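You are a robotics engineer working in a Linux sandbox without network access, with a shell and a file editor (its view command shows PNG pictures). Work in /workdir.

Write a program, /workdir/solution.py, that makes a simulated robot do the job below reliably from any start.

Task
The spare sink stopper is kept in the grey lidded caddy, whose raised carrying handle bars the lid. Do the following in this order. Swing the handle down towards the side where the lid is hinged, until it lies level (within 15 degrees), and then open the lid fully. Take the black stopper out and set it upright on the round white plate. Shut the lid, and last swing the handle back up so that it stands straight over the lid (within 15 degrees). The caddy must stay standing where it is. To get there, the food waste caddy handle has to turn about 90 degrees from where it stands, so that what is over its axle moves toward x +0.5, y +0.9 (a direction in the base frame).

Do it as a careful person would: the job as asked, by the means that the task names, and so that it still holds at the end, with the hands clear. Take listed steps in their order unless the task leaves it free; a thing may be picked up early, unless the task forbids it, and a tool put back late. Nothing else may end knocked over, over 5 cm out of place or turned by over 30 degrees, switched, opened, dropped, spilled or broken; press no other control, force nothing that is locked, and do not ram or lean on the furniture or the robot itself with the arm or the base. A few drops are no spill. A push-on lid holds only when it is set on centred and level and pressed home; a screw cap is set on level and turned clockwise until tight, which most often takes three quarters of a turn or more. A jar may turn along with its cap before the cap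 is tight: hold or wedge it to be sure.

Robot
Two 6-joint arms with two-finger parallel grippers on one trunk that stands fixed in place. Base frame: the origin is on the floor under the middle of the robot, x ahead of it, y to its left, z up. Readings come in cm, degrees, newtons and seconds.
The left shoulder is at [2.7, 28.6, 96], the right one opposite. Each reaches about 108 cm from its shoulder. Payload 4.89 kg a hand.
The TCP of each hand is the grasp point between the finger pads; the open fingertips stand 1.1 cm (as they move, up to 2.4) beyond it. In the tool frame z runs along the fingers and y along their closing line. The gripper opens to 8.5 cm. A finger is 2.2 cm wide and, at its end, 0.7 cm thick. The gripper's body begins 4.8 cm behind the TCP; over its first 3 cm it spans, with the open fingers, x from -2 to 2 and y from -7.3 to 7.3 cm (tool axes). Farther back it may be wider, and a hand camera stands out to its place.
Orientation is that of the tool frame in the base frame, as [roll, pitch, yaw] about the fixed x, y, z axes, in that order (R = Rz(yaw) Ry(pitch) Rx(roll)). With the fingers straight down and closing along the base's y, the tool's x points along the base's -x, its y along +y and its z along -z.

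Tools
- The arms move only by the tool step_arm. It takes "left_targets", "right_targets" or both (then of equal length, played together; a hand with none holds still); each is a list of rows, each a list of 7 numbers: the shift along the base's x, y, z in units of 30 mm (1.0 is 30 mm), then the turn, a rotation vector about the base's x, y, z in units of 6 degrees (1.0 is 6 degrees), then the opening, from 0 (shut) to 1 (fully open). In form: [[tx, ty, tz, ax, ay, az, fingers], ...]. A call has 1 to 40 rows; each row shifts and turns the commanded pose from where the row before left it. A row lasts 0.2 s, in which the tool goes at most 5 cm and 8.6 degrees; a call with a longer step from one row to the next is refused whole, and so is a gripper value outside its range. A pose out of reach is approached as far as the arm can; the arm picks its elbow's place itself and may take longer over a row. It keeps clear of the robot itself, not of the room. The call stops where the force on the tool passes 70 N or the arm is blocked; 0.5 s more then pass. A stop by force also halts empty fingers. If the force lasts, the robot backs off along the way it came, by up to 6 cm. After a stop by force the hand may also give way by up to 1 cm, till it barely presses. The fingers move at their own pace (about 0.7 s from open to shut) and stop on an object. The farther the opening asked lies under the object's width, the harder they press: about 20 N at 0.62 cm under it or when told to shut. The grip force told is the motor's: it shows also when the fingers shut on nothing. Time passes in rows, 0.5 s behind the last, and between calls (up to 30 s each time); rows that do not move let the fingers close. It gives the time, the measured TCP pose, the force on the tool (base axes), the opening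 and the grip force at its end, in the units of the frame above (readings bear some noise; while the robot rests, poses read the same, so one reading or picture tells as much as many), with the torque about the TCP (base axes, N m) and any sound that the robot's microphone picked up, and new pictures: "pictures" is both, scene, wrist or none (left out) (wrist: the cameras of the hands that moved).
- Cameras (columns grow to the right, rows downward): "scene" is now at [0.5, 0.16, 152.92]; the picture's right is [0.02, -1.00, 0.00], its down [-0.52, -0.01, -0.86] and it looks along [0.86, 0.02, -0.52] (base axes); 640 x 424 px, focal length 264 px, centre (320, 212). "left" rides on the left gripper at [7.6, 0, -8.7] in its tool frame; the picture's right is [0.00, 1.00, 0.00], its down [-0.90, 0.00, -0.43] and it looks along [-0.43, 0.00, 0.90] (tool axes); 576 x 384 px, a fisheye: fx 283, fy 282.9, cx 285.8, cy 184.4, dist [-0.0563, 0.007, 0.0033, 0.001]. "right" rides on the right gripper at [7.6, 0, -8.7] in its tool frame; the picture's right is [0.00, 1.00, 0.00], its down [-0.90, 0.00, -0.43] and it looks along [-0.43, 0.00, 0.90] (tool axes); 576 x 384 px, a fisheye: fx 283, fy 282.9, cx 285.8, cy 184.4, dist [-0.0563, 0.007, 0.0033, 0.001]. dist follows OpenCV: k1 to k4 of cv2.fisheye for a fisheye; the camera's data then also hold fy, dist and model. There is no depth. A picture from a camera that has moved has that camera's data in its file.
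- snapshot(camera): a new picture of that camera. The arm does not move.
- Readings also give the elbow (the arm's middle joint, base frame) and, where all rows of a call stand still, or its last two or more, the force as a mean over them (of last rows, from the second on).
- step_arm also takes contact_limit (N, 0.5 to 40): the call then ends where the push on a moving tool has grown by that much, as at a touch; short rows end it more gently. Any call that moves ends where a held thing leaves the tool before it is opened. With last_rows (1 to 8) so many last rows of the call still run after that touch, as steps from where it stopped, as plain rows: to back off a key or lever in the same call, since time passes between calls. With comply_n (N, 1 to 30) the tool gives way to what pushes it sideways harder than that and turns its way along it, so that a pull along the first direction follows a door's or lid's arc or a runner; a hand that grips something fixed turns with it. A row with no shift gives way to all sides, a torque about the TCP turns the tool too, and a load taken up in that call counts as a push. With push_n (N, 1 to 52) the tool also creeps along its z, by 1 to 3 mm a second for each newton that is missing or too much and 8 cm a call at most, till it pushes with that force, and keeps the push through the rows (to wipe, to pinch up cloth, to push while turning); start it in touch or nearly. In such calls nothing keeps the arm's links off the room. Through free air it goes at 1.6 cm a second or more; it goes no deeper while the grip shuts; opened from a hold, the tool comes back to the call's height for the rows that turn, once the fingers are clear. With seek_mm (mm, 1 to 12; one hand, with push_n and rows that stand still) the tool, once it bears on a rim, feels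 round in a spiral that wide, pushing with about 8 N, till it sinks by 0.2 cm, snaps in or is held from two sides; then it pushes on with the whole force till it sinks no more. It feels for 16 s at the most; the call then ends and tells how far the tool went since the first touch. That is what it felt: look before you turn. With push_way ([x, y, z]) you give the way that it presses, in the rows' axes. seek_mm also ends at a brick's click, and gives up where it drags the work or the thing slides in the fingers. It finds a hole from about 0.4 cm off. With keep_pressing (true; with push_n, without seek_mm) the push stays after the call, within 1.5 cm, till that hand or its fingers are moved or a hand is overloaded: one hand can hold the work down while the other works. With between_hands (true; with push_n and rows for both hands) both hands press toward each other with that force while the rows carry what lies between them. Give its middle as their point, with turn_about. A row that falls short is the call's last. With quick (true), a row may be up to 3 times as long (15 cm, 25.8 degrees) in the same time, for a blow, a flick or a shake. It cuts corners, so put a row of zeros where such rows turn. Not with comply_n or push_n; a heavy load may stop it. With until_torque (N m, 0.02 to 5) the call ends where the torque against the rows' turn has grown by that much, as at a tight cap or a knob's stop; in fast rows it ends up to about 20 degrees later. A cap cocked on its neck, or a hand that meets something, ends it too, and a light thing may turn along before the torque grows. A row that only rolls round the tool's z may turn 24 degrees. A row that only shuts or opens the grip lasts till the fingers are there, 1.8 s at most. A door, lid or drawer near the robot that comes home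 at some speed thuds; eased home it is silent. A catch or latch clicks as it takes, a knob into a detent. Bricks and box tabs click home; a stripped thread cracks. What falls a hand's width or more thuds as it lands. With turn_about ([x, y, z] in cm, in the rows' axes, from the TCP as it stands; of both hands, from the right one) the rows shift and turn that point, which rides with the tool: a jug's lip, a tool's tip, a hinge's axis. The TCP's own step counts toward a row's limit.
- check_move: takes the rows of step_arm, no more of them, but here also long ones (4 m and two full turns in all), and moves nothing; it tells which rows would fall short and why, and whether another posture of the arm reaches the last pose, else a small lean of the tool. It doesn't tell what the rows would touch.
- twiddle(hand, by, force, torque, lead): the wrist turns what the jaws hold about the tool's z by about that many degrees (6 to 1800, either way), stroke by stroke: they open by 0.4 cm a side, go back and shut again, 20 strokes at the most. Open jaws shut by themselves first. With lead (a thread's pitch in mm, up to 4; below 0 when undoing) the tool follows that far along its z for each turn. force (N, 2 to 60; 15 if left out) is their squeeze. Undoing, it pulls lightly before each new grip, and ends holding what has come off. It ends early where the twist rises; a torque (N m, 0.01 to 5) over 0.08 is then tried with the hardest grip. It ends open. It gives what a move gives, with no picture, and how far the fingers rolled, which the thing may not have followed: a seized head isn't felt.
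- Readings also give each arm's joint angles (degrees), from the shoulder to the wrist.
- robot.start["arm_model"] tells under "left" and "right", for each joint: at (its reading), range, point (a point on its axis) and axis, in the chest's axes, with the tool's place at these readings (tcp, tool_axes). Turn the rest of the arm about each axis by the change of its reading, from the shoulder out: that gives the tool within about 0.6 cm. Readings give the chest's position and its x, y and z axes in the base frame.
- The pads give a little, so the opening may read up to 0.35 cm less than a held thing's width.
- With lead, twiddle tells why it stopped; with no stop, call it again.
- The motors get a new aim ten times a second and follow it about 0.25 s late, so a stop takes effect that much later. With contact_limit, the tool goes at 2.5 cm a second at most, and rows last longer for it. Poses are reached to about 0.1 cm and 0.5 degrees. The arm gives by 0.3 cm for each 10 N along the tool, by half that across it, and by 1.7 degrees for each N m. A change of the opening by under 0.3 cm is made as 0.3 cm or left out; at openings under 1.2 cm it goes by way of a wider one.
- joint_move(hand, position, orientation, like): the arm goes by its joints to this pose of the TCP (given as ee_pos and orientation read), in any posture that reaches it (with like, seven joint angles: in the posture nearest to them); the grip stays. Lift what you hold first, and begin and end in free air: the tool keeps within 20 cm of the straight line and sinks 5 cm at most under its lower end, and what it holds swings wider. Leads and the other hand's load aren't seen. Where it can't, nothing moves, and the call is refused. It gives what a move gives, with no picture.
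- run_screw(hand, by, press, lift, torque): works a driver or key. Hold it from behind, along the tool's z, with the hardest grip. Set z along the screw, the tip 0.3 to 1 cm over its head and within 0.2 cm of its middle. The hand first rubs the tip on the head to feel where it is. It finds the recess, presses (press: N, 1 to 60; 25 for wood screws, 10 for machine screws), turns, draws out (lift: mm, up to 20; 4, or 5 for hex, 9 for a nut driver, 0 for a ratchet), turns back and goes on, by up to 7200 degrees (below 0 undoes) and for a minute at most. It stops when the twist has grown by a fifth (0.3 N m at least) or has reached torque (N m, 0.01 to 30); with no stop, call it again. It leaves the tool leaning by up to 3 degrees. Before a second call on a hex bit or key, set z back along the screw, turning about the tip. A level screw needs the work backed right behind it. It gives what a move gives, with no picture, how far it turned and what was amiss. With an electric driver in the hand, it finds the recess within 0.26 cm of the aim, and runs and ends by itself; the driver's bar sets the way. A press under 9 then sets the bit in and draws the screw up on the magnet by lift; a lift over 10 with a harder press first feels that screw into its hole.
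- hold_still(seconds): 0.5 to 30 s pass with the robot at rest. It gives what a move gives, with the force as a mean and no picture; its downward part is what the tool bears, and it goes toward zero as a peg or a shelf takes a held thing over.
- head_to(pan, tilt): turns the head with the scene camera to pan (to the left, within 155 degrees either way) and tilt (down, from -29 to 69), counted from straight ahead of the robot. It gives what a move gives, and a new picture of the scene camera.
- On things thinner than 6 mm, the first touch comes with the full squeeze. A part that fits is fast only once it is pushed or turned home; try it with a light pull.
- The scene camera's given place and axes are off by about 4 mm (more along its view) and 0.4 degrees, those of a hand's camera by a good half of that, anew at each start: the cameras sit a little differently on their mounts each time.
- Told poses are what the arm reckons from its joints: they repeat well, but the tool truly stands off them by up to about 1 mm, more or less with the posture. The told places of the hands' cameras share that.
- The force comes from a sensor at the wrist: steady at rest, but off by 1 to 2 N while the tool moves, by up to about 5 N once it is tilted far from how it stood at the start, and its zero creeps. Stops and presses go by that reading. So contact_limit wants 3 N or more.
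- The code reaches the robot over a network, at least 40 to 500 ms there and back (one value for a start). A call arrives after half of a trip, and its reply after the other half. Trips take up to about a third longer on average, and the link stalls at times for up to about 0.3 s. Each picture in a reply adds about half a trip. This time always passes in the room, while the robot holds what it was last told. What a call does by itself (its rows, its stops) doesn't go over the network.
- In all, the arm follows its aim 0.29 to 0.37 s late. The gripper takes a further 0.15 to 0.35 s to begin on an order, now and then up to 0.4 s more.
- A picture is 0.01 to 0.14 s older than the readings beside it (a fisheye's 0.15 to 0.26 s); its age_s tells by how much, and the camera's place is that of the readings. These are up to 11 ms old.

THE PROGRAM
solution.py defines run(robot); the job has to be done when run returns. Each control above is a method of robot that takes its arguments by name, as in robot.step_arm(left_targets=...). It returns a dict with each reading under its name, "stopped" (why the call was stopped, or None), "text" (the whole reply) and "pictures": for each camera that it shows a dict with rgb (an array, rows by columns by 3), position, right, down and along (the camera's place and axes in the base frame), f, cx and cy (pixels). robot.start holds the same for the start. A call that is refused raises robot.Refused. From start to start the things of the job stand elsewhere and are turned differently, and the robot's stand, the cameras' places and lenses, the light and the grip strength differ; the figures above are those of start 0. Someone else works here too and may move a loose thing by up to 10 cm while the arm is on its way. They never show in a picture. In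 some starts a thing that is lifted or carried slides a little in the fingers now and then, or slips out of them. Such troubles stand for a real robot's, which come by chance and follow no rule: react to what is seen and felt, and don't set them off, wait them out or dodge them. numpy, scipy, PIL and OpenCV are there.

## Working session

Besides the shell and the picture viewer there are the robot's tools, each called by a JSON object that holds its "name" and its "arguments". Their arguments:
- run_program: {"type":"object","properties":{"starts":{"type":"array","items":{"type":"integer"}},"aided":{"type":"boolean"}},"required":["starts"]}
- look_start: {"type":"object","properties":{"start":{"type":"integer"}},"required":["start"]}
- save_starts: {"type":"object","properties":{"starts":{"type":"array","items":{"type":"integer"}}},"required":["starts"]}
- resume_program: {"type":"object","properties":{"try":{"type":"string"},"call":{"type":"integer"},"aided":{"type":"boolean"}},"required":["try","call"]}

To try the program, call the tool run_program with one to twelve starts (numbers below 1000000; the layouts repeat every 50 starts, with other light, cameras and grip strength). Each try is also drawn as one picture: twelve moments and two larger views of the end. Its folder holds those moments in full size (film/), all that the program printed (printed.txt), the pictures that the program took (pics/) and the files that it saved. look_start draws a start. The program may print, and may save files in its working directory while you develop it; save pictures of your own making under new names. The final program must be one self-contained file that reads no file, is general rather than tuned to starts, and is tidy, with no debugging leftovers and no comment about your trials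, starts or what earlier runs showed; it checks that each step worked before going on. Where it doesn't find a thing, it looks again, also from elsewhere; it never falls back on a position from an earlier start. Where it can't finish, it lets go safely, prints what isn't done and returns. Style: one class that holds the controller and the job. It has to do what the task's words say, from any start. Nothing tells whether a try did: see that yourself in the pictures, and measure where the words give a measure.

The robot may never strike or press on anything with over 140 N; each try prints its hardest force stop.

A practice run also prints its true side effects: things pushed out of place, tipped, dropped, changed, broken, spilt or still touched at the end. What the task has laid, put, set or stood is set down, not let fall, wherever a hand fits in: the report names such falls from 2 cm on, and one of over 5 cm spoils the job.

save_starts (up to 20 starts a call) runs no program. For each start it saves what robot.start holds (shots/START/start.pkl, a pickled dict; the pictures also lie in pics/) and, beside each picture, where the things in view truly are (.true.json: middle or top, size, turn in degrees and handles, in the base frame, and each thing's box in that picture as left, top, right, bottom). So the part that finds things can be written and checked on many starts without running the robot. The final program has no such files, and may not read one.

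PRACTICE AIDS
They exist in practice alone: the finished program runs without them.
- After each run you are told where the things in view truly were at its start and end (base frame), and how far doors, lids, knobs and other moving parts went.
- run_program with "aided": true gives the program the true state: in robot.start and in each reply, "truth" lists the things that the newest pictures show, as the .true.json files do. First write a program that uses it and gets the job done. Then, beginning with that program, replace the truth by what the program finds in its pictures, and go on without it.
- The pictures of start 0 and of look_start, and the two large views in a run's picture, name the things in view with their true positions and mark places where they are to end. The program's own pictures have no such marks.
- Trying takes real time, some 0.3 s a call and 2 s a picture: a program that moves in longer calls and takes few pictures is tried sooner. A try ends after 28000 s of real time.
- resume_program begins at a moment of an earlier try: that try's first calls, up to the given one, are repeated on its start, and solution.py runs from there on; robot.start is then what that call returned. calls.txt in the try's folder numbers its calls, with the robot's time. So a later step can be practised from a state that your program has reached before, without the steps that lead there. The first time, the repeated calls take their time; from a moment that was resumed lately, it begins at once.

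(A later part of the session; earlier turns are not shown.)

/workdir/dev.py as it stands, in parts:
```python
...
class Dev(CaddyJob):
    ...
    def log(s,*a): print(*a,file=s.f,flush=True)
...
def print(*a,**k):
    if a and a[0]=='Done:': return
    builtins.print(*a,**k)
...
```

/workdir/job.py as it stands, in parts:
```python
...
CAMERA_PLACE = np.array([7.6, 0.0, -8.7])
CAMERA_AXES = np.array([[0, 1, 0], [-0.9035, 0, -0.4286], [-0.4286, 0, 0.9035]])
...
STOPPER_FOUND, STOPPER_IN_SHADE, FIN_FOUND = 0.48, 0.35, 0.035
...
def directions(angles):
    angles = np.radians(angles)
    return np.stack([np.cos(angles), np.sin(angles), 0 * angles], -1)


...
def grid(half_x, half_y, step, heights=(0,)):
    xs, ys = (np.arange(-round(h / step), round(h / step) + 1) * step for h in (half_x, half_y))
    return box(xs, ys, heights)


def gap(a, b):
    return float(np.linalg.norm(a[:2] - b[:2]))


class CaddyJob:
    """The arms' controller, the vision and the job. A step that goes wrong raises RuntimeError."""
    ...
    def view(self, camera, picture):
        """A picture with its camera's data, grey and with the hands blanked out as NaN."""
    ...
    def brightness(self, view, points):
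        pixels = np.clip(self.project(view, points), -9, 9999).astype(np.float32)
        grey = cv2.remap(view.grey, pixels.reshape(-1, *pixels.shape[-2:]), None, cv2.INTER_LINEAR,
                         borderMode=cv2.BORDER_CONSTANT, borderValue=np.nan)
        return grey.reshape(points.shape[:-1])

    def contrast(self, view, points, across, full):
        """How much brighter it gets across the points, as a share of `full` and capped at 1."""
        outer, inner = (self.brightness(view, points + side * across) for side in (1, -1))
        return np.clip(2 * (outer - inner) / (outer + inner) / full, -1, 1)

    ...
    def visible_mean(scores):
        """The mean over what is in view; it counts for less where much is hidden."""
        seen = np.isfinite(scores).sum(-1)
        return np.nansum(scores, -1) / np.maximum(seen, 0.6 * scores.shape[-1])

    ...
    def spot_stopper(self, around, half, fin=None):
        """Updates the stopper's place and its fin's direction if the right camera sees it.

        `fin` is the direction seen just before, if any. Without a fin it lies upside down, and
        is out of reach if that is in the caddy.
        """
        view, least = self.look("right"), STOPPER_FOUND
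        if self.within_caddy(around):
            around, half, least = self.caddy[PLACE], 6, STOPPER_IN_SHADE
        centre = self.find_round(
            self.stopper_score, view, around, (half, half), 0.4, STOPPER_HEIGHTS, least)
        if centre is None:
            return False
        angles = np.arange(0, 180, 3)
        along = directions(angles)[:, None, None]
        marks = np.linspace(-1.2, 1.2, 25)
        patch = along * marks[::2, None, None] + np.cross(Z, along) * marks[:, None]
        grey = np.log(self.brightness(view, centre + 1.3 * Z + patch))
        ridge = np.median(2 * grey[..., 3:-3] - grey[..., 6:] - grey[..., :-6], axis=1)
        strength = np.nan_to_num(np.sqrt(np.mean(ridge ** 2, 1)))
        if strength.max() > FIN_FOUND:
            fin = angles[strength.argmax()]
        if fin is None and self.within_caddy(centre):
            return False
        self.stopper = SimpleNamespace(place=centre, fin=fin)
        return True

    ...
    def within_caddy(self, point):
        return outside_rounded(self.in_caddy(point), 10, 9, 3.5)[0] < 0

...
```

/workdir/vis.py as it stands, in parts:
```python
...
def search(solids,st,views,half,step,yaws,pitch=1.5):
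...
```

View /workdir/runs/026_start28/film.png

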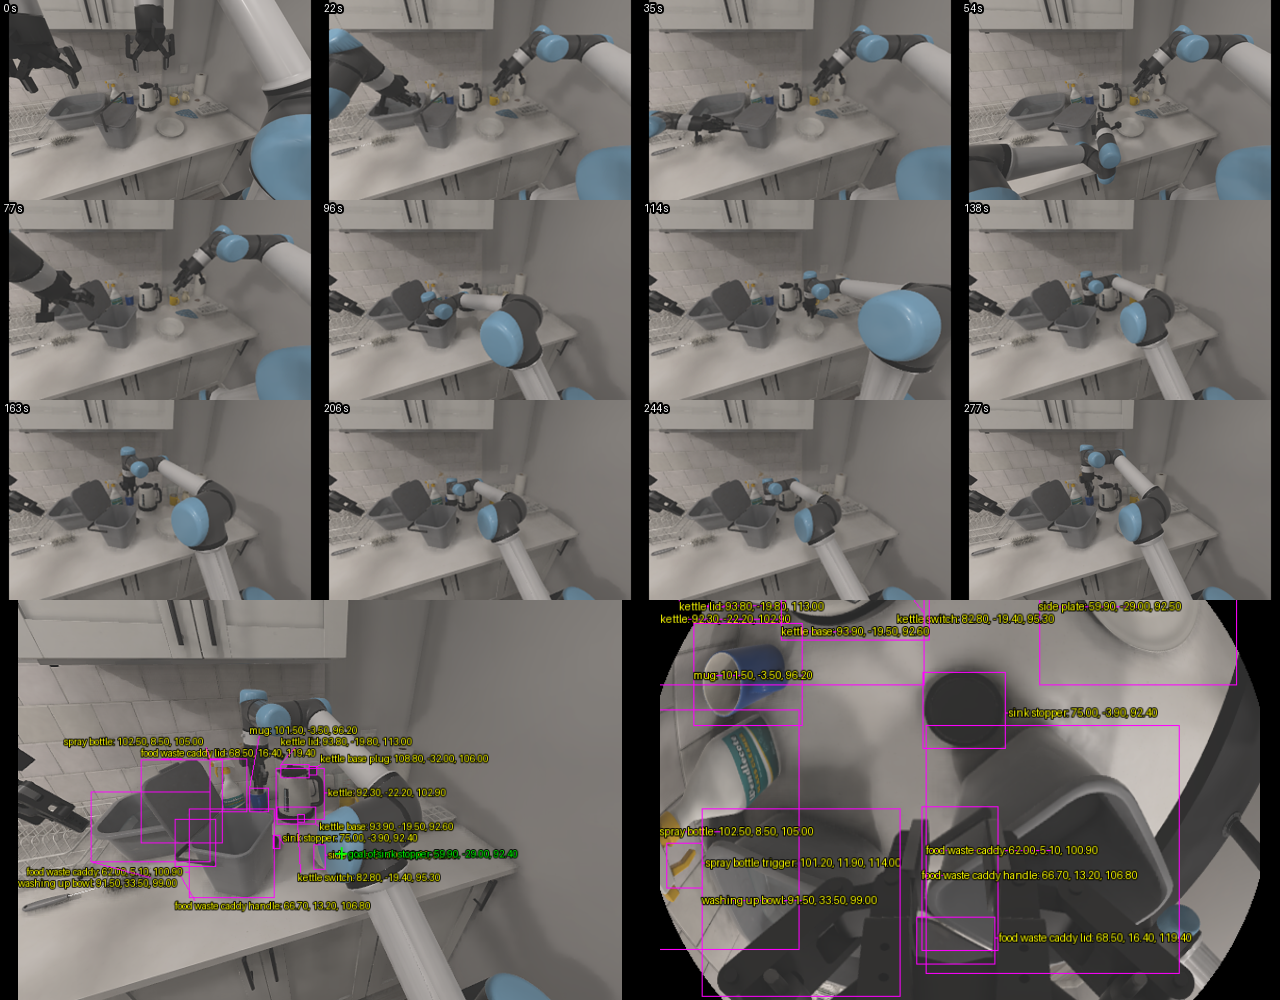

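```bash
cd /workdir; for f in t19.py t20.py t21.py; do echo "== $f"; head -c 1800 $f; done; ls runs | tr '\n' ' '; cat runs/026_start28/pics/078_right.json; head -c 1500 runs/026_start28/calls.txt; ls runs/026_start28
```

```text
== t19.py
from t12 import *
from multiprocessing import Pool
import warnings; warnings.simplefilter('ignore')
cv2.setNumThreads(1)
out=directions(np.arange(0,360,9))
def work(d):
    J,v=mk(d)
    C=d['caddy'][:3]+grid(8,8,0.4,STOPPER_HEIGHTS); C=C[outside_rounded(J.in_caddy(C),10,9,3.5)<0]; c=C[:,None]
    vm=lambda s: J.visible_mean(np.maximum(s,-.5))
    i=vm(J.contrast(v,c+3.8*out+0.3*Z,-0.35*out,0.15)); O={k:vm(J.contrast(v,c+4.6*out,0.4*out,k)) for k in (0.1,0.15,0.25,0.4)}
    S=[0.5*O[0.15]+0.5*i,0.75*O[0.4]+0.25*i,0.75*O[0.25]+0.25*i,0.7*O[0.15]+0.3*i,0.7*O[0.1]+0.3*i]
    g=np.linalg.norm(C[:,:2]-d['truth'][:2],axis=1); inside=gap(d['truth'],d['caddy'])<7
    return inside,d['tilt'],[s[g<1.5].max() if inside else np.nan for s in S],[s[g>2.5].max() for s in S],d['json'],gap(d['found'],d['caddy'])
if __name__=='__main__':
    D=[d for d in db if d['kind']=='stopper' and gap(d['p'],d['caddy'])<7]
    with Pool() as p: R=p.map(work,D)
    t=np.array([r[2] for r in R if r[0] and r[1]=='0' and r[5]<7]); print(len(t)); print(np.sort(t,0)[:10].T)
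    f=np.array([r[3] for r in R]); print(np.sort(f,0)[::-1][:10].T); print([R[k][4] for k in np.argsort(-f[:,1])[:5]])
== t20.py
import glob,re
rows=[]
for f in sorted(glob.glob('runs/*/log.txt')):
    L=open(f).read().split('\n')
    att=None
    for i,l in enumerate(L):
        if 'attitude' in l: att=l.strip()
        m=re.search(r'right n=5 p=\[(.*?)\] F=\[(.*?)\] w=([\d.]+)/([\d.]+)',l)
        if m and 0.2<float(m[3])<1 and float(m[4])>10:
            nxt=[x for x in L[i+1:i+4] if x.startswith('#')][0]
            m2=re.search(r'n=(\d+) p=\[(.*?)\] F=\[(.*?)\] w=([\d.]+)/([\d.]+)',nxt)
            rows.append((float(m[4]),f[5:-8],m[1].split(', ')[2],m[2],m[3],m2[4],m2[5],'LEFT' if 'left the' in nxt else '',att))
for r in sorted(rows): print(*r)
== t21.py
import glob,re
for f in sorted(glob.glob('runs/01[4-9]*/log.txt')):
    L=open(f).read().split('\n')
    for i,l in enumerate(L):
        if 'track True' in l and 'true -94.0 108.0' in l:
            rest=L[i+1:i+14]
            j=[k for k,x in enumerate(rest) if ' left n=40' in x]
            if j and not any('right n' in x or 'track' in x for x in rest[:j[0]]):
                a=rest[j[0]+1]; b=rest[j[0]+2]
                est=re.search(r'\] \[(.*?)\] err',l)[1].split()
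                print(f[5:-8].ljust(12),re.search(r'err (\[.*?\])',l)[1].ljust(22),est[3:],re.search(r'n=\d+',a)[0],re.search(r'F=\[.*?\]',a)[0],'THUD' if 'thud' in a+b+rest[j[0]] else '', [('thud' in x) for x in (rest[j[0]],a,b)] if 'thud' in a+b+rest[j[0]] else '')
003_start0 004_start0 005_start22 006_start1 006_start2 006_start3 006_start30 006_start6 006_start9 007_start1 007_start6 008_start22 008_start4 009_start10 009_start11 009_start12 009_start13 009_start14 009_start15 009_start16 009_start17 009_start18 009_start5 009_start7 009_start8 010_start16 010_start19 010_start20 010_start21 010_start23 010_start24 010_start25 010_start26 010_start27 010_start28 010_start29 010_start31 011_start1 011_start10 011_start11 011_start12 011_start2 011_start3 011_start4 011_start5 011_start6 011_start7 011_start8 011_start9 012_start10 012_start13 012_start14 012_start15 012_start17 012_start18 012_start19 012_start20 012_start21 012_start24 012_start25 012_start4 013_start11 013_start12 013_start14 013_start15 013_start22 013_start25 013_start28 013_start3 013_start4 013_start5 014_start1 014_start10 014_start12 014_start17 014_start20 014_start22 014_start25 014_start28 014_start3 014_start6 015_start12 015_start13 015_start20 015_start21 015_start50 015_start52 015_start54 015_start55 015_start57 015_start58 015_start6 015_start9 016_start57 017_start32 017_start33 017_start34 017_start35 017_start36 017_start37 017_start38 017_start39 017_start51 017_start53 017_start56 017_start59 018_start37 019_start37 020_start60 020_start61 020_start62 020_start63 020_start64 020_start65 020_start66 020_start67 020_start68 020_start69 020_start70 020_start71 021_start65 022_start65 023_start65 024_start65 025_start65 026_start14 026_start15 026_start17 026_start22 026_start28 026_start3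 026_start7 026_start8 {"position": [81.53, -7.76, 112.85], "right": [-0.4994, -0.8663, 0.0033], "down": [-0.7816, 0.4523, 0.4296], "along": [-0.3737, 0.212, -0.9031], "f": 283.0, "cx": 285.8, "cy": 184.4, "fy": 282.9, "dist": [-0.0563, 0.007, 0.0033, 0.001], "model": "fisheye", "age_s": 0.253}1 8.1 s step_arm
2 10.8 s step_arm
3 11.0 s snapshot
4 15.7 s step_arm
5 15.9 s snapshot
6 19.1 s step_arm
7 19.4 s snapshot
8 22.2 s step_arm
9 22.4 s snapshot
10 22.7 s snapshot
11 26.9 s step_arm
12 27.1 s snapshot
13 27.4 s snapshot
14 30.2 s step_arm
15 35.1 s step_arm
16 37.3 s step_arm
17 40.3 s step_arm
18 41.3 s step_arm
19 43.9 s step_arm
20 44.1 s snapshot
21 48.2 s step_arm
22 48.5 s snapshot
23 53.9 s step_arm
24 54.1 s snapshot
25 54.4 s snapshot
26 56.8 s step_arm
27 57.0 s snapshot
28 57.4 s snapshot
29 66.5 s step_arm
30 69.2 s step_arm
31 70.8 s step_arm
32 76.6 s step_arm
33 76.8 s snapshot
34 80.5 s step_arm
35 84.0 s step_arm
36 84.2 s snapshot
37 86.5 s step_arm
38 86.8 s snapshot
39 89.1 s step_arm
40 89.4 s snapshot
41 92.7 s step_arm
42 96.1 s step_arm
43 98.3 s step_arm
44 101.5 s step_arm
45 103.8 s step_arm
46 105.8 s step_arm
47 107.8 s step_arm
48 111.5 s step_arm
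49 113.9 s step_arm
50 116.1 s step_arm
51 117.1 s step_arm
52 118.7 s step_arm
53 118.9 s snapshot
54 123.0 s step_arm
55 123.2 s snapshot
56 125.8 s step_arm
57 126.0 s snapshot
58 130.2 s step_arm
59 130.4 s snapshot
60 132.3 s step_arm
61 132.6 s snapshot
62 134.9 s step_arm
63 137.8 s step_arm
64 140.2 s step_arm
65 142.8 s step_arm
66 143.8 s step_arm
67 145.8 s step_arm
68 146.1 s snapshot
69 150.0 s step_arm
70 150.2 s snapshot
71 152.1 s step_arm
72 152.3 s snapshot
73 154.8 s step_arm
74 157.4 s step_arm
75 159.6 s step_arm
76 162.2 s step_arm
77 163.2 s step_arm
78 165.2 s stcalls.txt
film
film.png
log.txt
pics
printed.txt
solution.py
```

```bash
cd /workdir; for s in 15 14; do echo == $s; sed -n '/FAULT/,$p' runs/026_start$s/log.txt | cut -c1-170 | head -64; done
```

```text
== 15
FAULT drop_way
#45 t=107.2 right n=11 p=[55.93, -5.37, 117.21] F=[1.1, 1.7, 0.1] w=0.4/40.0 q=[26, 8, 0, 82, 104, 94, -89]  
#46 t=109.3 right n=4 p=[55.94, -5.36, 117.21] F=[1.4, 1.5, 0.2] w=1.68/0.0 q=[26, 8, 0, 82, 104, 94, -89]  ['heard: thud']
#47 t=111.3 right n=4 p=[55.94, -5.36, 117.2] F=[1.0, 1.6, 0.5] w=0.0/35.8 q=[26, 8, 0, 82, 104, 94, -89]  
#48 t=114.8 right n=13 p=[50.32, -26.81, 104.24] F=[0.2, 0.3, 1.2] w=0.0/35.5 q=[4, -4, 0, 110, 107, 93, -111]  
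#49 t=117.1 right n=5 p=[50.31, -26.81, 104.25] F=[0.7, 0.4, 0.7] w=2.48/0.2 q=[4, -4, 0, 109, 107, 94, -111]  
#50 t=119.4 right n=7 p=[49.73, -26.82, 117.11] F=[0.6, 0.6, 0.5] w=2.48/0.1 q=[5, -14, 0, 104, 105, 94, -110]  
#51 t=120.5 left n=1 p=[41.84, 38.25, 131.81] F=[0.8, 0.8, -1.3] w=8.52/0.1 q=[-33, -29, 0, 91, 74, 68, -60]  
#52 t=122.2 right n=1 p=[49.73, -26.67, 117.12] F=[0.5, 1.2, 0.4] w=4.0/0.1 q=[7, -14, 0, 104, 106, 99, -108]  
  round stopper_score [ 67.3  -42.14  93.75] 0.24 [55.4, -5.6, 92.4] -60.0 180
  stopper False namespace(place=array([ 50.4 , -26.94, 101.85]), fin=np.int64(90))
#54 t=127.1 right n=15 p=[61.43, 15.05, 117.09] F=[0.6, 0.2, 0.9] w=4.0/0.0 q=[39, 38, 0, 39, 89, 98, -76]  
  round stopper_score [64.53  9.37 92.15] 0.22 [55.4, -5.6, 92.4] -60.0 180
  stopper False namespace(place=array([ 50.4 , -26.94, 101.85]), fin=np.int64(90))
#56 t=130.5 right n=10 p=[53.61, -12.83, 117.2] F=[0.4, 1.3, 0.8] w=4.0/0.1 q=[21, 0, 0, 91, 106, 98, -94]  
  round stopper_score [55.68 -5.48 92.15] 0.79 [55.4, -5.6, 92.4] -60.0 180
  stopper True namespace(place=array([55.68, -5.48, 92.15]), fin=None)
  attitude [-65.   0.   0.] 3.32
#58 t=134.1 right n=8 p=[55.47, -5.52, 109.24] F=[0.1, 0.2, 0.6] w=8.32/0.1 q=[24, 12, 0, 85, 102, 90, -91]  
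  round stopper_score [55.78 -5.58 92.15] 0.91 [55.4, -5.6, 92.4] -60.0 180
  stopper True namespace(place=array([55.78, -5.58, 92.15]), fin=None)
  attitude [-65.   0.   0.] 3.36
#60 t=136.3 right n=4 p=[55.79, -5.63, 104.31] F=[0.4, 0.0, 0.2] w=8.32/0.2 q=[24, 16, 0, 86, 102, 90, -91]  
  round stopper_score [55.58 -5.58 92.15] 0.94 [55.4, -5.6, 92.4] -60.0 180
  stopper True namespace(place=array([55.58, -5.58, 92.15]), fin=None)
#62 t=140.2 right n=3 p=[55.6, -5.61, 98.22] F=[0.4, -0.2, 0.9] w=8.32/0.0 q=[24, 18, 0, 92, 111, 90, -92]  
#63 t=144.3 right n=19 p=[55.6, -5.52, 93.97] F=[0.2, 0.3, 0.5] w=8.32/0.2 q=[24, 21, 0, 96, 117, 90, -92] STOP stopped in row 17 (right hand): the force on the tool chan
#64 t=147.8 right n=5 p=[55.63, -5.51, 94.68] F=[-2.2, -1.2, 16.0] w=6.12/11.9 q=[24, 20, 0, 95, 116, 90, -91]  
#65 t=149.8 right n=5 p=[55.56, -5.6, 103.54] F=[0.0, 0.6, -0.5] w=6.08/9.8 q=[24, 16, 0, 87, 103, 90, -91]  
#66 t=152.0 right n=7 p=[47.29, -9.05, 103.55] F=[1.0, -1.0, -2.0] w=6.04/8.8 q=[8, 13, 0, 94, 76, 56, -137]  
#67 t=157.1 left n=21 p=[41.84, -3.64, 109.45] F=[2.7, 1.8, -0.6] w=5.04/0.1 q=[36, -4, 0, 122, 164, 84, -97]  
#68 t=160.0 left n=2 p=[44.38, -6.17, 105.98] F=[2.2, 1.4, -0.4] w=5.04/0.1 q=[36, 4, 0, 120, 169, 84, -96]  
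#69 t=162.9 left n=5 p=[44.16, -5.96, 105.54] F=[-4.0, 9.3, -1.8] w=0.6/41.9 q=[36, 4, 0, 120, 168, 84, -96]  
#70 t=165.3 right n=5 p=[47.28, -9.06, 103.51] F=[1.7, -0.9, -1.0] w=8.36/0.0 q=[8, 13, 0, 94, 76, 56, -137]  
#71 t=167.4 right n=6 p=[55.26, -17.02, 114.84] F=[1.8, -1.0, -0.7] w=8.36/0.1 q=[0, 19, 0, 68, 52, 60, -145]  
#72 t=173.5 left n=26 p=[44.38, -6.15, 105.94] F=[2.6, 1.0, -1.6] w=0.6/42.5 q=[36, 4, 0, 120, 169, 84, 84]  
#73 t=180.0 left n=36 p=[44.4, -6.15, 98.36] F=[2.7, 1.4, -0.2] w=0.6/42.6 q=[36, 12, 0, 125, 182, 84, 84] STOP stopped in row 29 (left hand): the force on the tool chang
#74 t=182.3 left n=5 p=[44.39, -6.14, 98.36] F=[2.7, 1.5, -0.9] w=3.0/0.2 q=[36, 12, 0, 125, 182, 84, 84]  
#75 t=184.0 left n=4 p=[41.33, -3.1, 102.63] F=[3.2, 1.1, -1.2] w=3.0/0.0 q=[36, 2, 0, 129, 176, 83, 83]  
#76 t=186.5 left n=8 p=[41.34, -3.17, 124.35] F=[3.0, 1.3, -1.0] w=3.0/0.0 q=[36, -11, 0, 106, 139, 83, 83]  
#77 t=190.3 left n=15 p=[41.95, 38.29, 131.88] F=[1.1, 0.8, -0.6] w=8.52/0.2 q=[-33, -29, 0, 91, 74, 68, -60]  
#78 t=192.8 right n=8 p=[53.51, -15.95, 117.15] F=[2.1, 1.1, 1.0] w=8.36/0.1 q=[14, -3, 0, 93, 104, 90, -100]  
#79 t=194.5 right n=4 p=[46.03, -8.39, 117.17] F=[0.4, 0.7, 1.3] w=3.96/0.0 q=[29, -4, 0, 95, 104, 99, -86]  
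  round stopper_score [46.59 -8.35 92.15] 0.91 [46.1, -8.2, 92.4] -52.0 0
  stopper True namespace(place=array([46.59, -8.35, 92.15]), fin=np.int64(126))
  attitude [-55.   6.   0.] 9.63
#81 t=197.8 right n=6 p=[46.23, -8.29, 109.18] F=[-0.1, 0.8, 0.6] w=2.96/0.1 q=[28, 0, 0, 99, 105, 96, -97]  
  round stopper_score [46.59 -8.35 92.15] 0.94 [46.1, -8.2, 92.4] -52.0 0
  stopper True namespace(place=array([46.59, -8.35, 92.15]), fin=np.int64(126))
  attitude [-55.   6.   0.] 9.63
#83 t=200.4 right n=4 p=[46.4, -8.13, 104.25] F=[0.6, -0.3, 0.6] w=2.96/0.0 q=[28, 5, 0, 100, 106, 96, -97]  
  round stopper_score [46.59 -8.35 92.15] 0.98 [46.1, -8.2, 92.4] -52.0 0
  stopper True namespace(place=array([46.59, -8.35, 92.15]), fin=np.int64(126))
#85 t=204.2 right n=3 p=[46.45, -8.13, 98.29] F=[0.2, 0.5, 0.4] w=2.96/0.0 q=[28, 7, 0, 107, 115, 96, -97]  
#86 t=207.9 right n=19 p=[46.49, -8.12, 94.81] F=[0.7, 1.1, 1.0] w=2.96/0.1 q=[28, 10, 0, 109, 120, 96, -97] STOP stopped in row 15 (right hand): the force on the tool ch
#87 t=210.4 right n=5 p=[46.5, -8.11, 94.91] F=[2.3, 1.5, 3.6] w=0.4/40.2 q=[28, 10, 0, 109, 120, 96, -97]  
#88 t=212.2 right n=5 p=[46.44, -8.15, 104.18] F=[0.2, 0.7, -0.7] w=0.4/39.9 q=[28, 5, 0, 100, 106, 96, -97]  
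  attitude [-65.   6.   0.] 24.33
#89 t=215.1 right n=10 p=[50.33, -26.76, 104.23] F=[0.6, 0.5, 0.2] w=0.4/39.9 q=[5, -4, 0, 110, 107, 96, -110]  
  round plate_score [ 50.   -27.4   93.25] 0.64 [49.8, -27.3, 92.5] 94.0 0
#91 t=216.8 right n=2 p=[49.87, -27.17, 100.29] F=[0.5, 0.6, 0.6] w=0.4/40.1 q=[5, -3, 0, 115, 114, 96, -110]  
#92 t=218.5 right n=1 p=[49.91, -27.18, 98.24] F=[1.3, 1.1, 0.7] w=0.4/40.1 q=[5, -2, 0, 117, 117, 96, -110]  
#93 t=221.3 right n=19 p=[49.95, -27.2, 95.91] F=[0.6, 0.5, 0.9] w=0.4/39.9 q=[5, 0, 0, 119, 121, 96, -111] STOP stopped in row 10 (right hand): the force on the tool cha
#94 t=223.6 right n=5 p=[49.95, -27.21, 95.91] F=[0.6, 0.8, 0.0] w=2.48/0.0 q=[5, 0, 0, 119, 121, 96, -111]  
== 14
FAULT drop_outer
#45 t=95.5 right n=7 p=[62.97, -3.15, 117.18] F=[-0.6, 0.3, -0.7] w=0.44/17.7 q=[24, 18, 0, 69, 101, 93, -85]  
#46 t=97.3 right n=4 p=[62.97, -3.16, 117.2] F=[-0.4, 0.3, -0.1] w=1.66/0.0 q=[24, 18, 0, 69, 101, 93, -85]  ['heard: thud']
#47 t=99.2 right n=4 p=[62.97, -3.16, 117.2] F=[-0.5, 0.5, -0.1] w=0.0/17.3 q=[24, 18, 0, 69, 101, 93, -85]  
#48 t=103.7 right n=19 p=[54.65, -34.71, 104.23] F=[-0.2, 0.5, -0.1] w=0.0/16.9 q=[-6, -1, 0, 107, 108, 93, -121]  
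#49 t=106.0 right n=5 p=[54.66, -34.6, 104.23] F=[0.0, 0.5, -0.1] w=2.48/0.0 q=[-5, -1, 0, 107, 107, 93, -121]  
#50 t=108.1 right n=7 p=[54.09, -34.55, 117.1] F=[-0.7, -0.2, -0.2] w=2.48/0.0 q=[-5, -11, 0, 101, 106, 94, -120]  
#51 t=108.9 left n=1 p=[47.05, 33.12, 131.84] F=[0.7, 1.3, -0.6] w=8.51/0.1 q=[-18, -22, 0, 89, 84, 72, -45]  
#52 t=110.5 right n=1 p=[54.01, -34.51, 117.18] F=[-0.8, -0.1, 0.1] w=4.0/0.0 q=[-3, -12, 0, 102, 109, 98, -119]  
  round stopper_score [ 38.02 -34.86  93.75] 0.27 [61.9, -9.3, 92.4] 61.0 180
  stopper False namespace(place=array([ 54.72, -34.86, 101.84]), fin=np.int64(90))
#54 t=115.1 right n=16 p=[66.51, 9.93, 117.13] F=[-0.6, -0.2, 0.0] w=4.0/0.0 q=[34, 37, 0, 40, 90, 99, -81]  
  round stopper_score [69.26  4.44 93.75] 0.25 [61.9, -9.3, 92.4] 61.0 180
  stopper False namespace(place=array([ 54.72, -34.86, 101.84]), fin=np.int64(90))
#56 t=118.2 right n=11 p=[58.27, -19.67, 117.14] F=[-0.6, 0.1, 0.1] w=4.0/0.1 q=[13, 1, 0, 90, 107, 99, -102]  
  round stopper_score [62.22 -9.15 92.15] 0.77 [61.9, -9.3, 92.4] 61.0 180
  stopper True namespace(place=array([62.22, -9.15, 92.15]), fin=None)
  attitude [-65.   0.   0.] 1.45
#58 t=121.6 right n=10 p=[62.05, -9.22, 109.32] F=[-0.7, 0.2, 0.1] w=8.32/0.0 q=[18, 17, 0, 79, 101, 90, -96]  
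  round stopper_score [62.02 -9.25 92.15] 0.93 [61.9, -9.3, 92.4] 61.0 180
  stopper True namespace(place=array([62.02, -9.25, 92.15]), fin=None)
  attitude [-65.   0.   0.] 1.64
#60 t=123.3 right n=4 p=[62.04, -9.17, 104.19] F=[-0.5, -0.1, 0.1] w=8.32/0.0 q=[18, 21, 0, 80, 100, 90, -96]  
  round stopper_score [61.82 -9.25 92.15] 0.95 [61.9, -9.3, 92.4] 61.0 180
  stopper True namespace(place=array([61.82, -9.25, 92.15]), fin=None)
#62 t=126.6 right n=2 p=[61.79, -9.31, 98.32] F=[-0.3, 0.4, 0.2] w=8.32/0.0 q=[18, 22, 0, 86, 109, 90, -96]  
#63 t=130.6 right n=19 p=[61.8, -9.3, 93.93] F=[-0.9, 0.3, 0.1] w=8.32/0.1 q=[18, 25, 0, 90, 115, 90, -97] STOP stopped in row 17 (right hand): the force on the tool chan
#64 t=133.9 right n=5 p=[61.79, -9.31, 94.6] F=[-5.0, -0.4, 13.0] w=6.33/10.7 q=[18, 24, 0, 90, 114, 90, -97]  
#65 t=135.6 right n=5 p=[61.76, -9.31, 103.6] F=[-0.6, 0.2, -1.2] w=6.25/8.5 q=[18, 20, 0, 81, 102, 90, -97]  
#66 t=137.7 right n=7 p=[52.41, -14.17, 103.5] F=[-0.5, 0.4, -1.9] w=6.14/7.3 q=[2, 18, 0, 88, 72, 59, -142]  
#67 t=142.6 left n=21 p=[47.08, -8.89, 109.34] F=[0.7, 2.1, -1.3] w=5.03/0.0 q=[37, 7, 0, 112, 163, 84, -96]  
#68 t=145.2 left n=2 p=[49.48, -11.25, 105.94] F=[1.5, 2.2, -0.9] w=5.03/0.0 q=[38, 14, 0, 109, 167, 85, -95]  
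#69 t=147.7 left n=5 p=[49.35, -11.0, 105.57] F=[-3.0, 9.5, -0.8] w=0.63/20.4 q=[38, 13, 0, 109, 166, 85, -95]  
#70 t=150.0 right n=5 p=[52.41, -14.16, 103.53] F=[-0.4, 0.0, -1.5] w=8.32/0.0 q=[2, 18, 0, 87, 71, 59, -143]  
#71 t=151.9 right n=6 p=[60.35, -22.21, 114.87] F=[-0.6, 0.0, -1.9] w=8.32/0.1 q=[-5, 26, 0, 59, 48, 63, -149]  
#72 t=157.7 left n=26 p=[49.51, -11.37, 105.94] F=[1.3, 1.9, -1.6] w=0.63/20.3 q=[38, 14, 0, 109, 167, 85, 85]  
#73 t=164.3 left n=36 p=[49.46, -11.37, 98.04] F=[1.8, 2.4, -2.1] w=0.63/20.6 q=[38, 21, 0, 114, 179, 85, 85] STOP stopped in row 30 (left hand): the force on the tool ch
#74 t=166.4 left n=5 p=[49.46, -11.38, 98.01] F=[1.5, 2.2, -1.7] w=3.0/0.0 q=[38, 21, 0, 114, 179, 85, 85]  
#75 t=167.9 left n=4 p=[46.47, -8.33, 102.26] F=[1.5, 2.0, -1.1] w=3.0/0.1 q=[37, 12, 0, 118, 174, 84, 85]  
#76 t=170.2 left n=8 p=[46.48, -8.36, 124.36] F=[1.1, 1.9, -1.9] w=3.0/0.0 q=[37, 0, 0, 96, 140, 84, 85]  
#77 t=173.9 left n=15 p=[47.02, 33.21, 131.9] F=[0.2, -0.3, -0.4] w=8.51/0.0 q=[-18, -22, 0, 89, 84, 72, -45]  
#78 t=176.2 right n=8 p=[58.57, -21.1, 117.15] F=[-0.5, 0.1, 0.1] w=8.32/0.0 q=[8, 0, 0, 90, 104, 90, -107]  
#79 t=177.6 right n=4 p=[51.12, -13.42, 117.19] F=[-0.4, -0.5, 0.1] w=4.03/0.0 q=[22, -3, 0, 94, 105, 100, -93]  
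  round stopper_score [ 50.82 -13.27  92.15] 0.91 [50.7, -13.0, 92.4] -172.0 0
  stopper True namespace(place=array([ 50.82, -13.27,  92.15]), fin=np.int64(12))
  attitude [5. 6. 0.] 10.96
#81 t=182.7 right n=14 p=[50.37, -13.3, 109.15] F=[-0.5, 0.0, 0.7] w=3.03/0.1 q=[19, -2, 0, 103, 112, 91, -166]  
  round stopper_score [ 50.92 -13.27  92.15] 0.98 [50.7, -13.0, 92.4] -172.0 0
  stopper True namespace(place=array([ 50.92, -13.27,  92.15]), fin=np.int64(12))
  attitude [5. 6. 0.] 10.91
#83 t=185.3 right n=4 p=[50.7, -13.28, 104.26] F=[-0.9, 0.2, 0.5] w=3.03/0.1 q=[19, 2, 0, 104, 112, 92, -166]  
  round stopper_score [ 50.82 -13.27  92.15] 1.0 [50.7, -13.0, 92.4] -172.0 0
  stopper True namespace(place=array([ 50.82, -13.27,  92.15]), fin=np.int64(9))
#85 t=188.7 right n=3 p=[50.61, -13.26, 98.21] F=[-0.7, 0.1, 0.2] w=3.03/0.0 q=[19, 5, 0, 110, 121, 92, -166]  
#86 t=192.0 right n=19 p=[50.64, -13.26, 94.79] F=[-1.0, 0.2, 0.4] w=3.07/0.1 q=[19, 8, 0, 114, 127, 91, -166] STOP stopped in row 14 (right hand): the force on the tool 
#87 t=194.1 right n=5 p=[50.65, -13.31, 94.9] F=[-0.5, -1.7, 3.0] w=0.44/17.8 q=[19, 7, 0, 114, 127, 91, -167]  
#88 t=195.8 right n=5 p=[50.58, -13.32, 104.18] F=[-0.6, -0.3, -0.7] w=0.44/18.1 q=[19, 2, 0, 105, 112, 91, -166]  
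  attitude [-65.   6.   0.] 27.18
#89 t=198.7 right n=11 p=[54.63, -34.57, 104.2] F=[-0.4, 0.2, -0.2] w=0.44/17.9 q=[-4, -1, 0, 107, 108, 96, -119]  
  round plate_score [ 54.8  -34.2   93.25] 0.65 [54.8, -34.2, 92.5] -110.0 0
#91 t=199.9 right n=2 p=[54.74, -33.91, 100.22] F=[-0.8, -0.1, -0.2] w=0.44/18.1 q=[-4, 1, 0, 111, 115, 95, -119]  
#92 t=201.4 right n=1 p=[54.75, -33.89, 98.24] F=[-0.5, 0.0, 0.3] w=0.44/18.2 q=[-4, 2, 0, 113, 118, 95, -119]  
#93 t=204.2 right n=19 p=[54.78, -33.92, 95.54] F=[-0.5, -0.2, 0.9] w=0.44/17.6 q=[-4, 4, 0, 116, 122, 95, -119] STOP stopped in row 12 (right hand): the force on the too
#94 t=206.3 right n=5 p=[54.78, -33.92, 95.54] F=[-0.3, -0.1, 0.3] w=2.48/0.1 q=[-4, 4, 0, 116, 122, 95, -119]  
```

```bash
cd /workdir; cat > t22.py <<'E'
import glob,re,json,pickle,numpy as np,cv2,warnings
from job import *
warnings.simplefilter('ignore')
from multiprocessing import Pool
cv2.setNumThreads(1)
def mkview(j):
    d=json.load(open(j)); d['rgb']=cv2.imread(j[:-4]+'png')[...,::-1]
    class R: start={}
    J=CaddyJob(R)
    eye=np.array(d['position']); ax=np.array([d['right'],d['down'],d['along']])
    T=ax.T@CAMERA_AXES
    o=Rotation.from_matrix(T).as_euler('xyz',degrees=True)
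    J.reading={'right_ee_pos':eye-T@CAMERA_PLACE,'right_orientation':o,'right_grip_width':3,'right_finger_force':0,'left_ee_pos':[0,200,0],'left_orientation':[0,0,0],'left_grip_width':8}
    return J,J.view('right',d)
def work(f):
    rows=[]; L=open(f).read().split('\n'); p=None
    pics=sorted(glob.glob(f[:-7]+'pics/*_right.json')); tcp=[]
    for j in pics:
        d=json.load(open(j)); ax=np.array([d['right'],d['down'],d['along']]); tcp.append(np.array(d['position'])-ax.T@CAMERA_AXES@CAMERA_PLACE)
    tcp=np.array(tcp); k=0; cad=None
    for l in L:
        m=re.match(r'#\d+ t=\S+ right n=\d+ p=(\[.*?\])',l)
        if m: p=np.array(eval(m[1]))
        m=re.search(r'track True \[.*?\] \[(.*?)\]',l)
        if m: cad=np.array(m[1].split(),float)
        m=re.search(r'round stopper_score \[(.*?)\] (\S+) (\[.*?\]) (\S+) (\S+)',l)
        if m and p is not None and cad is not None:
            c=np.array(m[1].split(),float); t=np.array(eval(m[3]))
            ok=[i for i in range(k,len(pics)) if np.linalg.norm(tcp[i]-p)<0.7]
            if not ok: continue
            i=ok[0]; k=i+1
            if gap(c,t)<1.5: rows.append(dict(json=pics[i],c=c,score=float(m[2]),yaw=float(m[4]),tilt=float(m[5]),inside=gap(c,cad)<8,h=p[2]-91.5-2.4))
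    return rows
if __name__=='__main__':
    F=[f for f in sorted(glob.glob('runs/*/log.txt')) if int(f[5:8])>=9]
    with Pool() as P: R=sum(P.map(work,F),[])
    pickle.dump(R,open('fin.pkl','wb'))
    import collections
    print(len(R),collections.Counter((r['inside'],int(r['tilt']//30)) for r in R))
E
python t22.py
```

```text
645 Counter({(True, 0): 390, (False, 0): 170, (False, 5): 42, (False, 6): 36, (True, 6): 3, (True, 5): 3, (False, 3): 1})
```

```bash
cd /workdir; cat > t23.py <<'E'
from t22 import *
R=pickle.load(open('fin.pkl','rb'))
def feat(r):
    J,view=mkview(r['json']); centre=r['c']; o={}
    angles=np.arange(0,180,3); along=directions(angles)[:,None,None]; marks=np.linspace(-1.2,1.2,25)
    patch=along*marks[::2,None,None]+np.cross(Z,along)*marks[:,None]
    B=J.brightness(view,centre+1.3*Z+patch); grey=np.log(B)
    ridge=np.median(2*grey[...,3:-3]-grey[...,6:]-grey[...,:-6],axis=1)
    st=np.nan_to_num(np.sqrt(np.mean(ridge**2,1)))
    o['s']=st.max(); o['med']=np.median(st); o['ratio']=st.max()/max(np.median(st),1e-4); o['err']=abs((angles[st.argmax()]-r['yaw']+90)%180-90)
    out=directions(np.arange(0,360,9))
    o['inner']=float(J.visible_mean(J.contrast(view,(centre+3.8*out+0.3*Z)[None],-0.35*out,0.15))[0])
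    o['lvl']=float(np.nanmean(B))
    pts=grid(2.4,2.4,0.2); pts=pts[np.linalg.norm(pts,axis=1)<2.4]
    g=np.log(J.brightness(view,(centre+1.3*Z+pts)[None])); o['std']=float(np.nanstd(g))
    return o
if __name__=='__main__':
    with Pool() as P: Fs=P.map(feat,R)
    for r,f in zip(R,Fs): r.update(f)
    pickle.dump(R,open('fin2.pkl','wb'))
    np.set_printoptions(suppress=True,precision=3,linewidth=200)
    for name,sel in (('up in',lambda r:r['inside'] and r['tilt']<30),('up out',lambda r:not r['inside'] and r['tilt']<30),('down',lambda r:r['tilt']>150)):
        S=[r for r in R if sel(r) and r['score']>0.35]; print(name,len(S))
        for k in ('s','med','ratio','err','inner','lvl','std'): print('  ',k,np.nanpercentile([r[k] for r in S],[0,1,5,25,50,75,95,99,100]))
E
python t23.py
```

```text
up in 390
   s [0.    0.034 0.054 0.084 0.123 0.186 0.237 0.257 0.31 ]
   med [0.    0.005 0.008 0.01  0.014 0.018 0.022 0.026 0.029]
   ratio [ 0.     1.898  3.782  6.744  9.368 12.142 14.606 16.102 16.836]
   err [ 0.    0.    0.    0.    0.    3.    3.    9.55 60.  ]
   inner [0.203 0.305 0.367 0.493 0.6   0.705 0.87  0.934 1.   ]
   lvl [ 45.064  46.893  48.957  55.698  61.026  67.74   79.982  91.109 135.898]
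   std [0.086 0.093 0.103 0.119 0.134 0.171 0.195 0.207 0.264]
up out 170
   s [0.    0.024 0.056 0.083 0.104 0.124 0.164 0.196 0.244]
   med [0.    0.    0.009 0.011 0.013 0.017 0.024 0.028 0.033]
   ratio [   0.       1.308    3.387    5.753    7.366    9.877   13.57   117.045 1169.878]
   err [ 0.    0.    0.    1.    1.    4.    7.55 38.47 64.  ]
   inner [-0.47  -0.366  0.17   0.717  0.846  0.936  0.992  1.     1.   ]
   lvl [ 40.044  42.455  46.696  58.186  65.773  70.711  78.245  83.345 111.966]
   std [0.032 0.037 0.039 0.091 0.102 0.113 0.128 0.134 0.154]
down 84
   s [0.    0.    0.    0.007 0.009 0.022 0.038 0.045 0.047]
   med [0.    0.    0.    0.005 0.006 0.015 0.024 0.029 0.031]
   ratio [ 0.     0.     0.     1.405  1.535  1.72   2.031 54.603 64.264]
   err [ 1.    2.66  6.   19.   43.   63.25 85.   89.17 90.  ]
   inner [-0.592 -0.587 -0.51  -0.193  0.02   0.225  0.868  1.     1.   ]
   lvl [ 37.584  38.524  40.94   47.559  71.933  82.1    89.754 105.123 108.196]
   std [0.001 0.005 0.013 0.021 0.025 0.035 0.058 0.085 0.097]
```

```bash
cd /workdir; cat > t24.py <<'E'
from t22 import *
R=pickle.load(open('fin2.pkl','rb'))
def show(r): print(r['json'][5:-11],r['inside'],r['tilt'],'h%.0f'%r['h'],' '.join(f"{k}={r[k]:.3f}" for k in ('score','s','med','ratio','err','inner','lvl','std')))
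print('weak upright')
for r in R:
    if r['tilt']<30 and r['score']>0.35 and (r['ratio']<3 or r['s']<0.04 or r['err']>15): show(r)
print('strong down')
for r in R:
    if r['tilt']>150 and r['score']>0.35 and (r['ratio']>2 or r['s']>0.03): show(r)
E
python t24.py
```

```text
weak upright
010_start20/pics/043 True 0.0 h23 score=0.630 s=0.048 med=0.020 ratio=2.355 err=3.000 inner=0.431 lvl=50.211 std=0.103
010_start26/pics/042 True 0.0 h23 score=0.690 s=0.059 med=0.022 ratio=2.696 err=3.000 inner=0.564 lvl=45.990 std=0.098
010_start28/pics/042 True 0.0 h23 score=0.710 s=0.051 med=0.019 ratio=2.640 err=3.000 inner=0.534 lvl=52.876 std=0.101
011_start10/pics/076 True 0.0 h15 score=0.940 s=0.000 med=0.000 ratio=0.000 err=14.000 inner=0.893 lvl=58.307 std=0.146
011_start10/pics/083 True 0.0 h16 score=0.930 s=0.000 med=0.000 ratio=0.000 err=14.000 inner=0.828 lvl=56.801 std=0.147
011_start10/pics/090 True 0.0 h15 score=0.930 s=0.000 med=0.000 ratio=0.000 err=14.000 inner=0.875 lvl=56.150 std=0.143
012_start20/pics/043 True 0.0 h23 score=0.640 s=0.045 med=0.021 ratio=2.132 err=3.000 inner=0.462 lvl=50.008 std=0.105
012_start25/pics/065 False 21.0 h23 score=0.520 s=0.000 med=0.000 ratio=0.000 err=64.000 inner=0.453 lvl=49.667 std=0.041
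013_start28/pics/043 True 0.0 h23 score=0.670 s=0.050 med=0.022 ratio=2.279 err=0.000 inner=0.491 lvl=55.852 std=0.105
013_start28/pics/066 False 0.0 h23 score=0.380 s=0.050 med=0.026 ratio=1.895 err=1.000 inner=-0.470 lvl=40.044 std=0.043
013_start28/pics/075 False 0.0 h23 score=0.380 s=0.051 med=0.024 ratio=2.107 err=7.000 inner=-0.390 lvl=45.309 std=0.039
013_start28/pics/101 False 0.0 h23 score=0.410 s=0.055 med=0.020 ratio=2.793 err=1.000 inner=-0.355 lvl=43.530 std=0.043
014_start20/pics/043 True 0.0 h23 score=0.640 s=0.051 med=0.021 ratio=2.379 err=3.000 inner=0.433 lvl=50.125 std=0.104
014_start25/pics/064 False 21.0 h23 score=0.800 s=0.000 med=0.000 ratio=0.000 err=64.000 inner=0.199 lvl=46.185 std=0.037
014_start28/pics/042 True 0.0 h23 score=0.660 s=0.054 med=0.020 ratio=2.735 err=0.000 inner=0.514 lvl=52.936 std=0.101
014_start6/pics/064 True 0.0 h24 score=0.420 s=0.038 med=0.011 ratio=3.497 err=4.000 inner=0.283 lvl=64.325 std=0.172
015_start20/pics/046 True 0.0 h23 score=0.660 s=0.057 med=0.021 ratio=2.659 err=6.000 inner=0.503 lvl=50.412 std=0.108
015_start57/pics/099 True 0.0 h11 score=0.760 s=0.000 med=0.000 ratio=0.000 err=60.000 inner=0.888 lvl=75.413 std=0.174
026_start28/pics/046 True 0.0 h23 score=0.650 s=0.050 med=0.021 ratio=2.433 err=0.000 inner=0.458 lvl=47.778 std=0.110
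026_start3/pics/073 False 0.0 h23 score=0.820 s=0.034 med=0.000 ratio=340.940 err=27.000 inner=0.209 lvl=55.111 std=0.072
strong down
015_start6/pics/098 False 180.0 h24 score=0.780 s=0.009 med=0.004 ratio=2.036 err=89.000 inner=-0.113 lvl=81.516 std=0.026
020_start65/pics/071 False 166.0 h23 score=0.580 s=0.006 med=0.000 ratio=64.264 err=90.000 inner=-0.512 lvl=83.847 std=0.050
020_start65/pics/082 False 166.0 h23 score=0.590 s=0.007 med=0.003 ratio=2.003 err=66.000 inner=-0.494 lvl=82.212 std=0.052
020_start65/pics/103 False 166.0 h23 score=0.590 s=0.003 med=0.000 ratio=34.741 err=15.000 inner=-0.460 lvl=87.789 std=0.049
020_start65/pics/113 False 166.0 h23 score=0.580 s=0.006 med=0.001 ratio=4.468 err=39.000 inner=-0.489 lvl=88.015 std=0.052
020_start65/pics/134 False 166.0 h23 score=0.580 s=0.005 med=0.000 ratio=52.624 err=15.000 inner=-0.502 lvl=87.539 std=0.049
026_start28/pics/078 False 167.0 h10 score=0.740 s=0.037 med=0.022 ratio=1.651 err=25.000 inner=0.263 lvl=44.528 std=0.058
026_start28/pics/087 False 167.0 h23 score=0.700 s=0.032 med=0.020 ratio=1.591 err=16.000 inner=0.229 lvl=43.854 std=0.030
026_start28/pics/089 False 167.0 h15 score=0.730 s=0.035 med=0.025 ratio=1.396 err=82.000 inner=0.272 lvl=45.175 std=0.042
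026_start28/pics/091 False 167.0 h10 score=0.720 s=0.037 med=0.024 ratio=1.561 err=17.000 inner=0.266 lvl=42.497 std=0.059
026_start28/pics/100 False 167.0 h23 score=0.730 s=0.039 med=0.024 ratio=1.632 err=19.000 inner=0.263 lvl=45.170 std=0.026
026_start28/pics/102 False 167.0 h15 score=0.660 s=0.033 med=0.022 ratio=1.533 err=14.000 inner=0.134 lvl=47.057 std=0.031
026_start28/pics/105 False 167.0 h10 score=0.640 s=0.045 med=0.029 ratio=1.542 err=58.000 inner=0.061 lvl=37.584 std=0.045
026_start28/pics/114 False 180.0 h23 score=0.730 s=0.038 med=0.021 ratio=1.829 err=40.000 inner=0.250 lvl=45.369 std=0.025
026_start28/pics/117 False 180.0 h15 score=0.680 s=0.044 med=0.024 ratio=1.843 err=71.000 inner=0.023 lvl=40.482 std=0.029
026_start28/pics/119 False 180.0 h10 score=0.730 s=0.047 med=0.031 ratio=1.527 err=28.000 inner=0.105 lvl=38.805 std=0.032
026_start28/pics/128 False 180.0 h23 score=0.730 s=0.033 med=0.019 ratio=1.739 err=86.000 inner=0.219 lvl=41.915 std=0.029
026_start28/pics/131 False 180.0 h15 score=0.640 s=0.032 med=0.024 ratio=1.327 err=26.000 inner=-0.003 lvl=42.726 std=0.028
026_start28/pics/140 False 180.0 h23 score=0.700 s=0.038 med=0.023 ratio=1.649 err=46.000 inner=0.164 lvl=47.180 std=0.025
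026_start28/pics/142 False 180.0 h15 score=0.650 s=0.033 med=0.022 ratio=1.503 err=40.000 inner=-0.001 lvl=42.445 std=0.029
026_start28/pics/144 False 180.0 h10 score=0.670 s=0.035 med=0.024 ratio=1.436 err=56.000 inner=0.040 lvl=43.335 std=0.027
026_start28/pics/156 False 180.0 h15 score=0.640 s=0.036 med=0.022 ratio=1.636 err=30.000 inner=-0.030 lvl=44.428 std=0.026
026_start28/pics/158 False 180.0 h10 score=0.670 s=0.034 med=0.018 ratio=1.830 err=69.000 inner=0.030 lvl=43.153 std=0.026
```

```bash
cd /workdir; cp job.py job_v6.py; python - <<'E'
s=open('job.py').read()
old='''        if strength.max() > FIN_FOUND:
            fin = angles[strength.argmax()]
        if fin is None and self.within_caddy(centre):
            return False
'''
new='''        inside = self.within_caddy(centre)
        grain = 0 if inside else np.median(strength)
        if strength.max() > max(FIN_FOUND, 2.2 * grain):
            fin = angles[strength.argmax()]
        if fin is None and inside:
            return False
'''
assert old in s
open('job.py','w').write(s.replace(old,new))
E
cat job.py dev.py > solution.py; python -c "import ast;ast.parse(open('solution.py').read())"; sed -n 318,332p job.py; awk 'length>100' job.py; python -m pyflakes job.py 2>&1 | head
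```

```text
        leave = np.where(rate >= 0, crossing, np.inf).min(1)
        return np.where(enter < leave, enter, np.inf)

    def outline(self, caddy, eye, spacing=0.5):
        """The edges that should show darker on their inside: points, normals and their joints.

        Seen steeply from above the walls shine as pale as the counter, and their foot is always
        lost in its shadow.
        """
        frames = [self.frame(caddy, part.joint) for part in self.parts]
        pale = self.parts[-1] if gap(eye, caddy) < 0.65 * (eye[2] - caddy[2]) else None
        pieces = []
        for part, (origin, axes) in zip(self.parts, frames):
            if part is pale:
                continue
python3.13: No module named pyflakes
```

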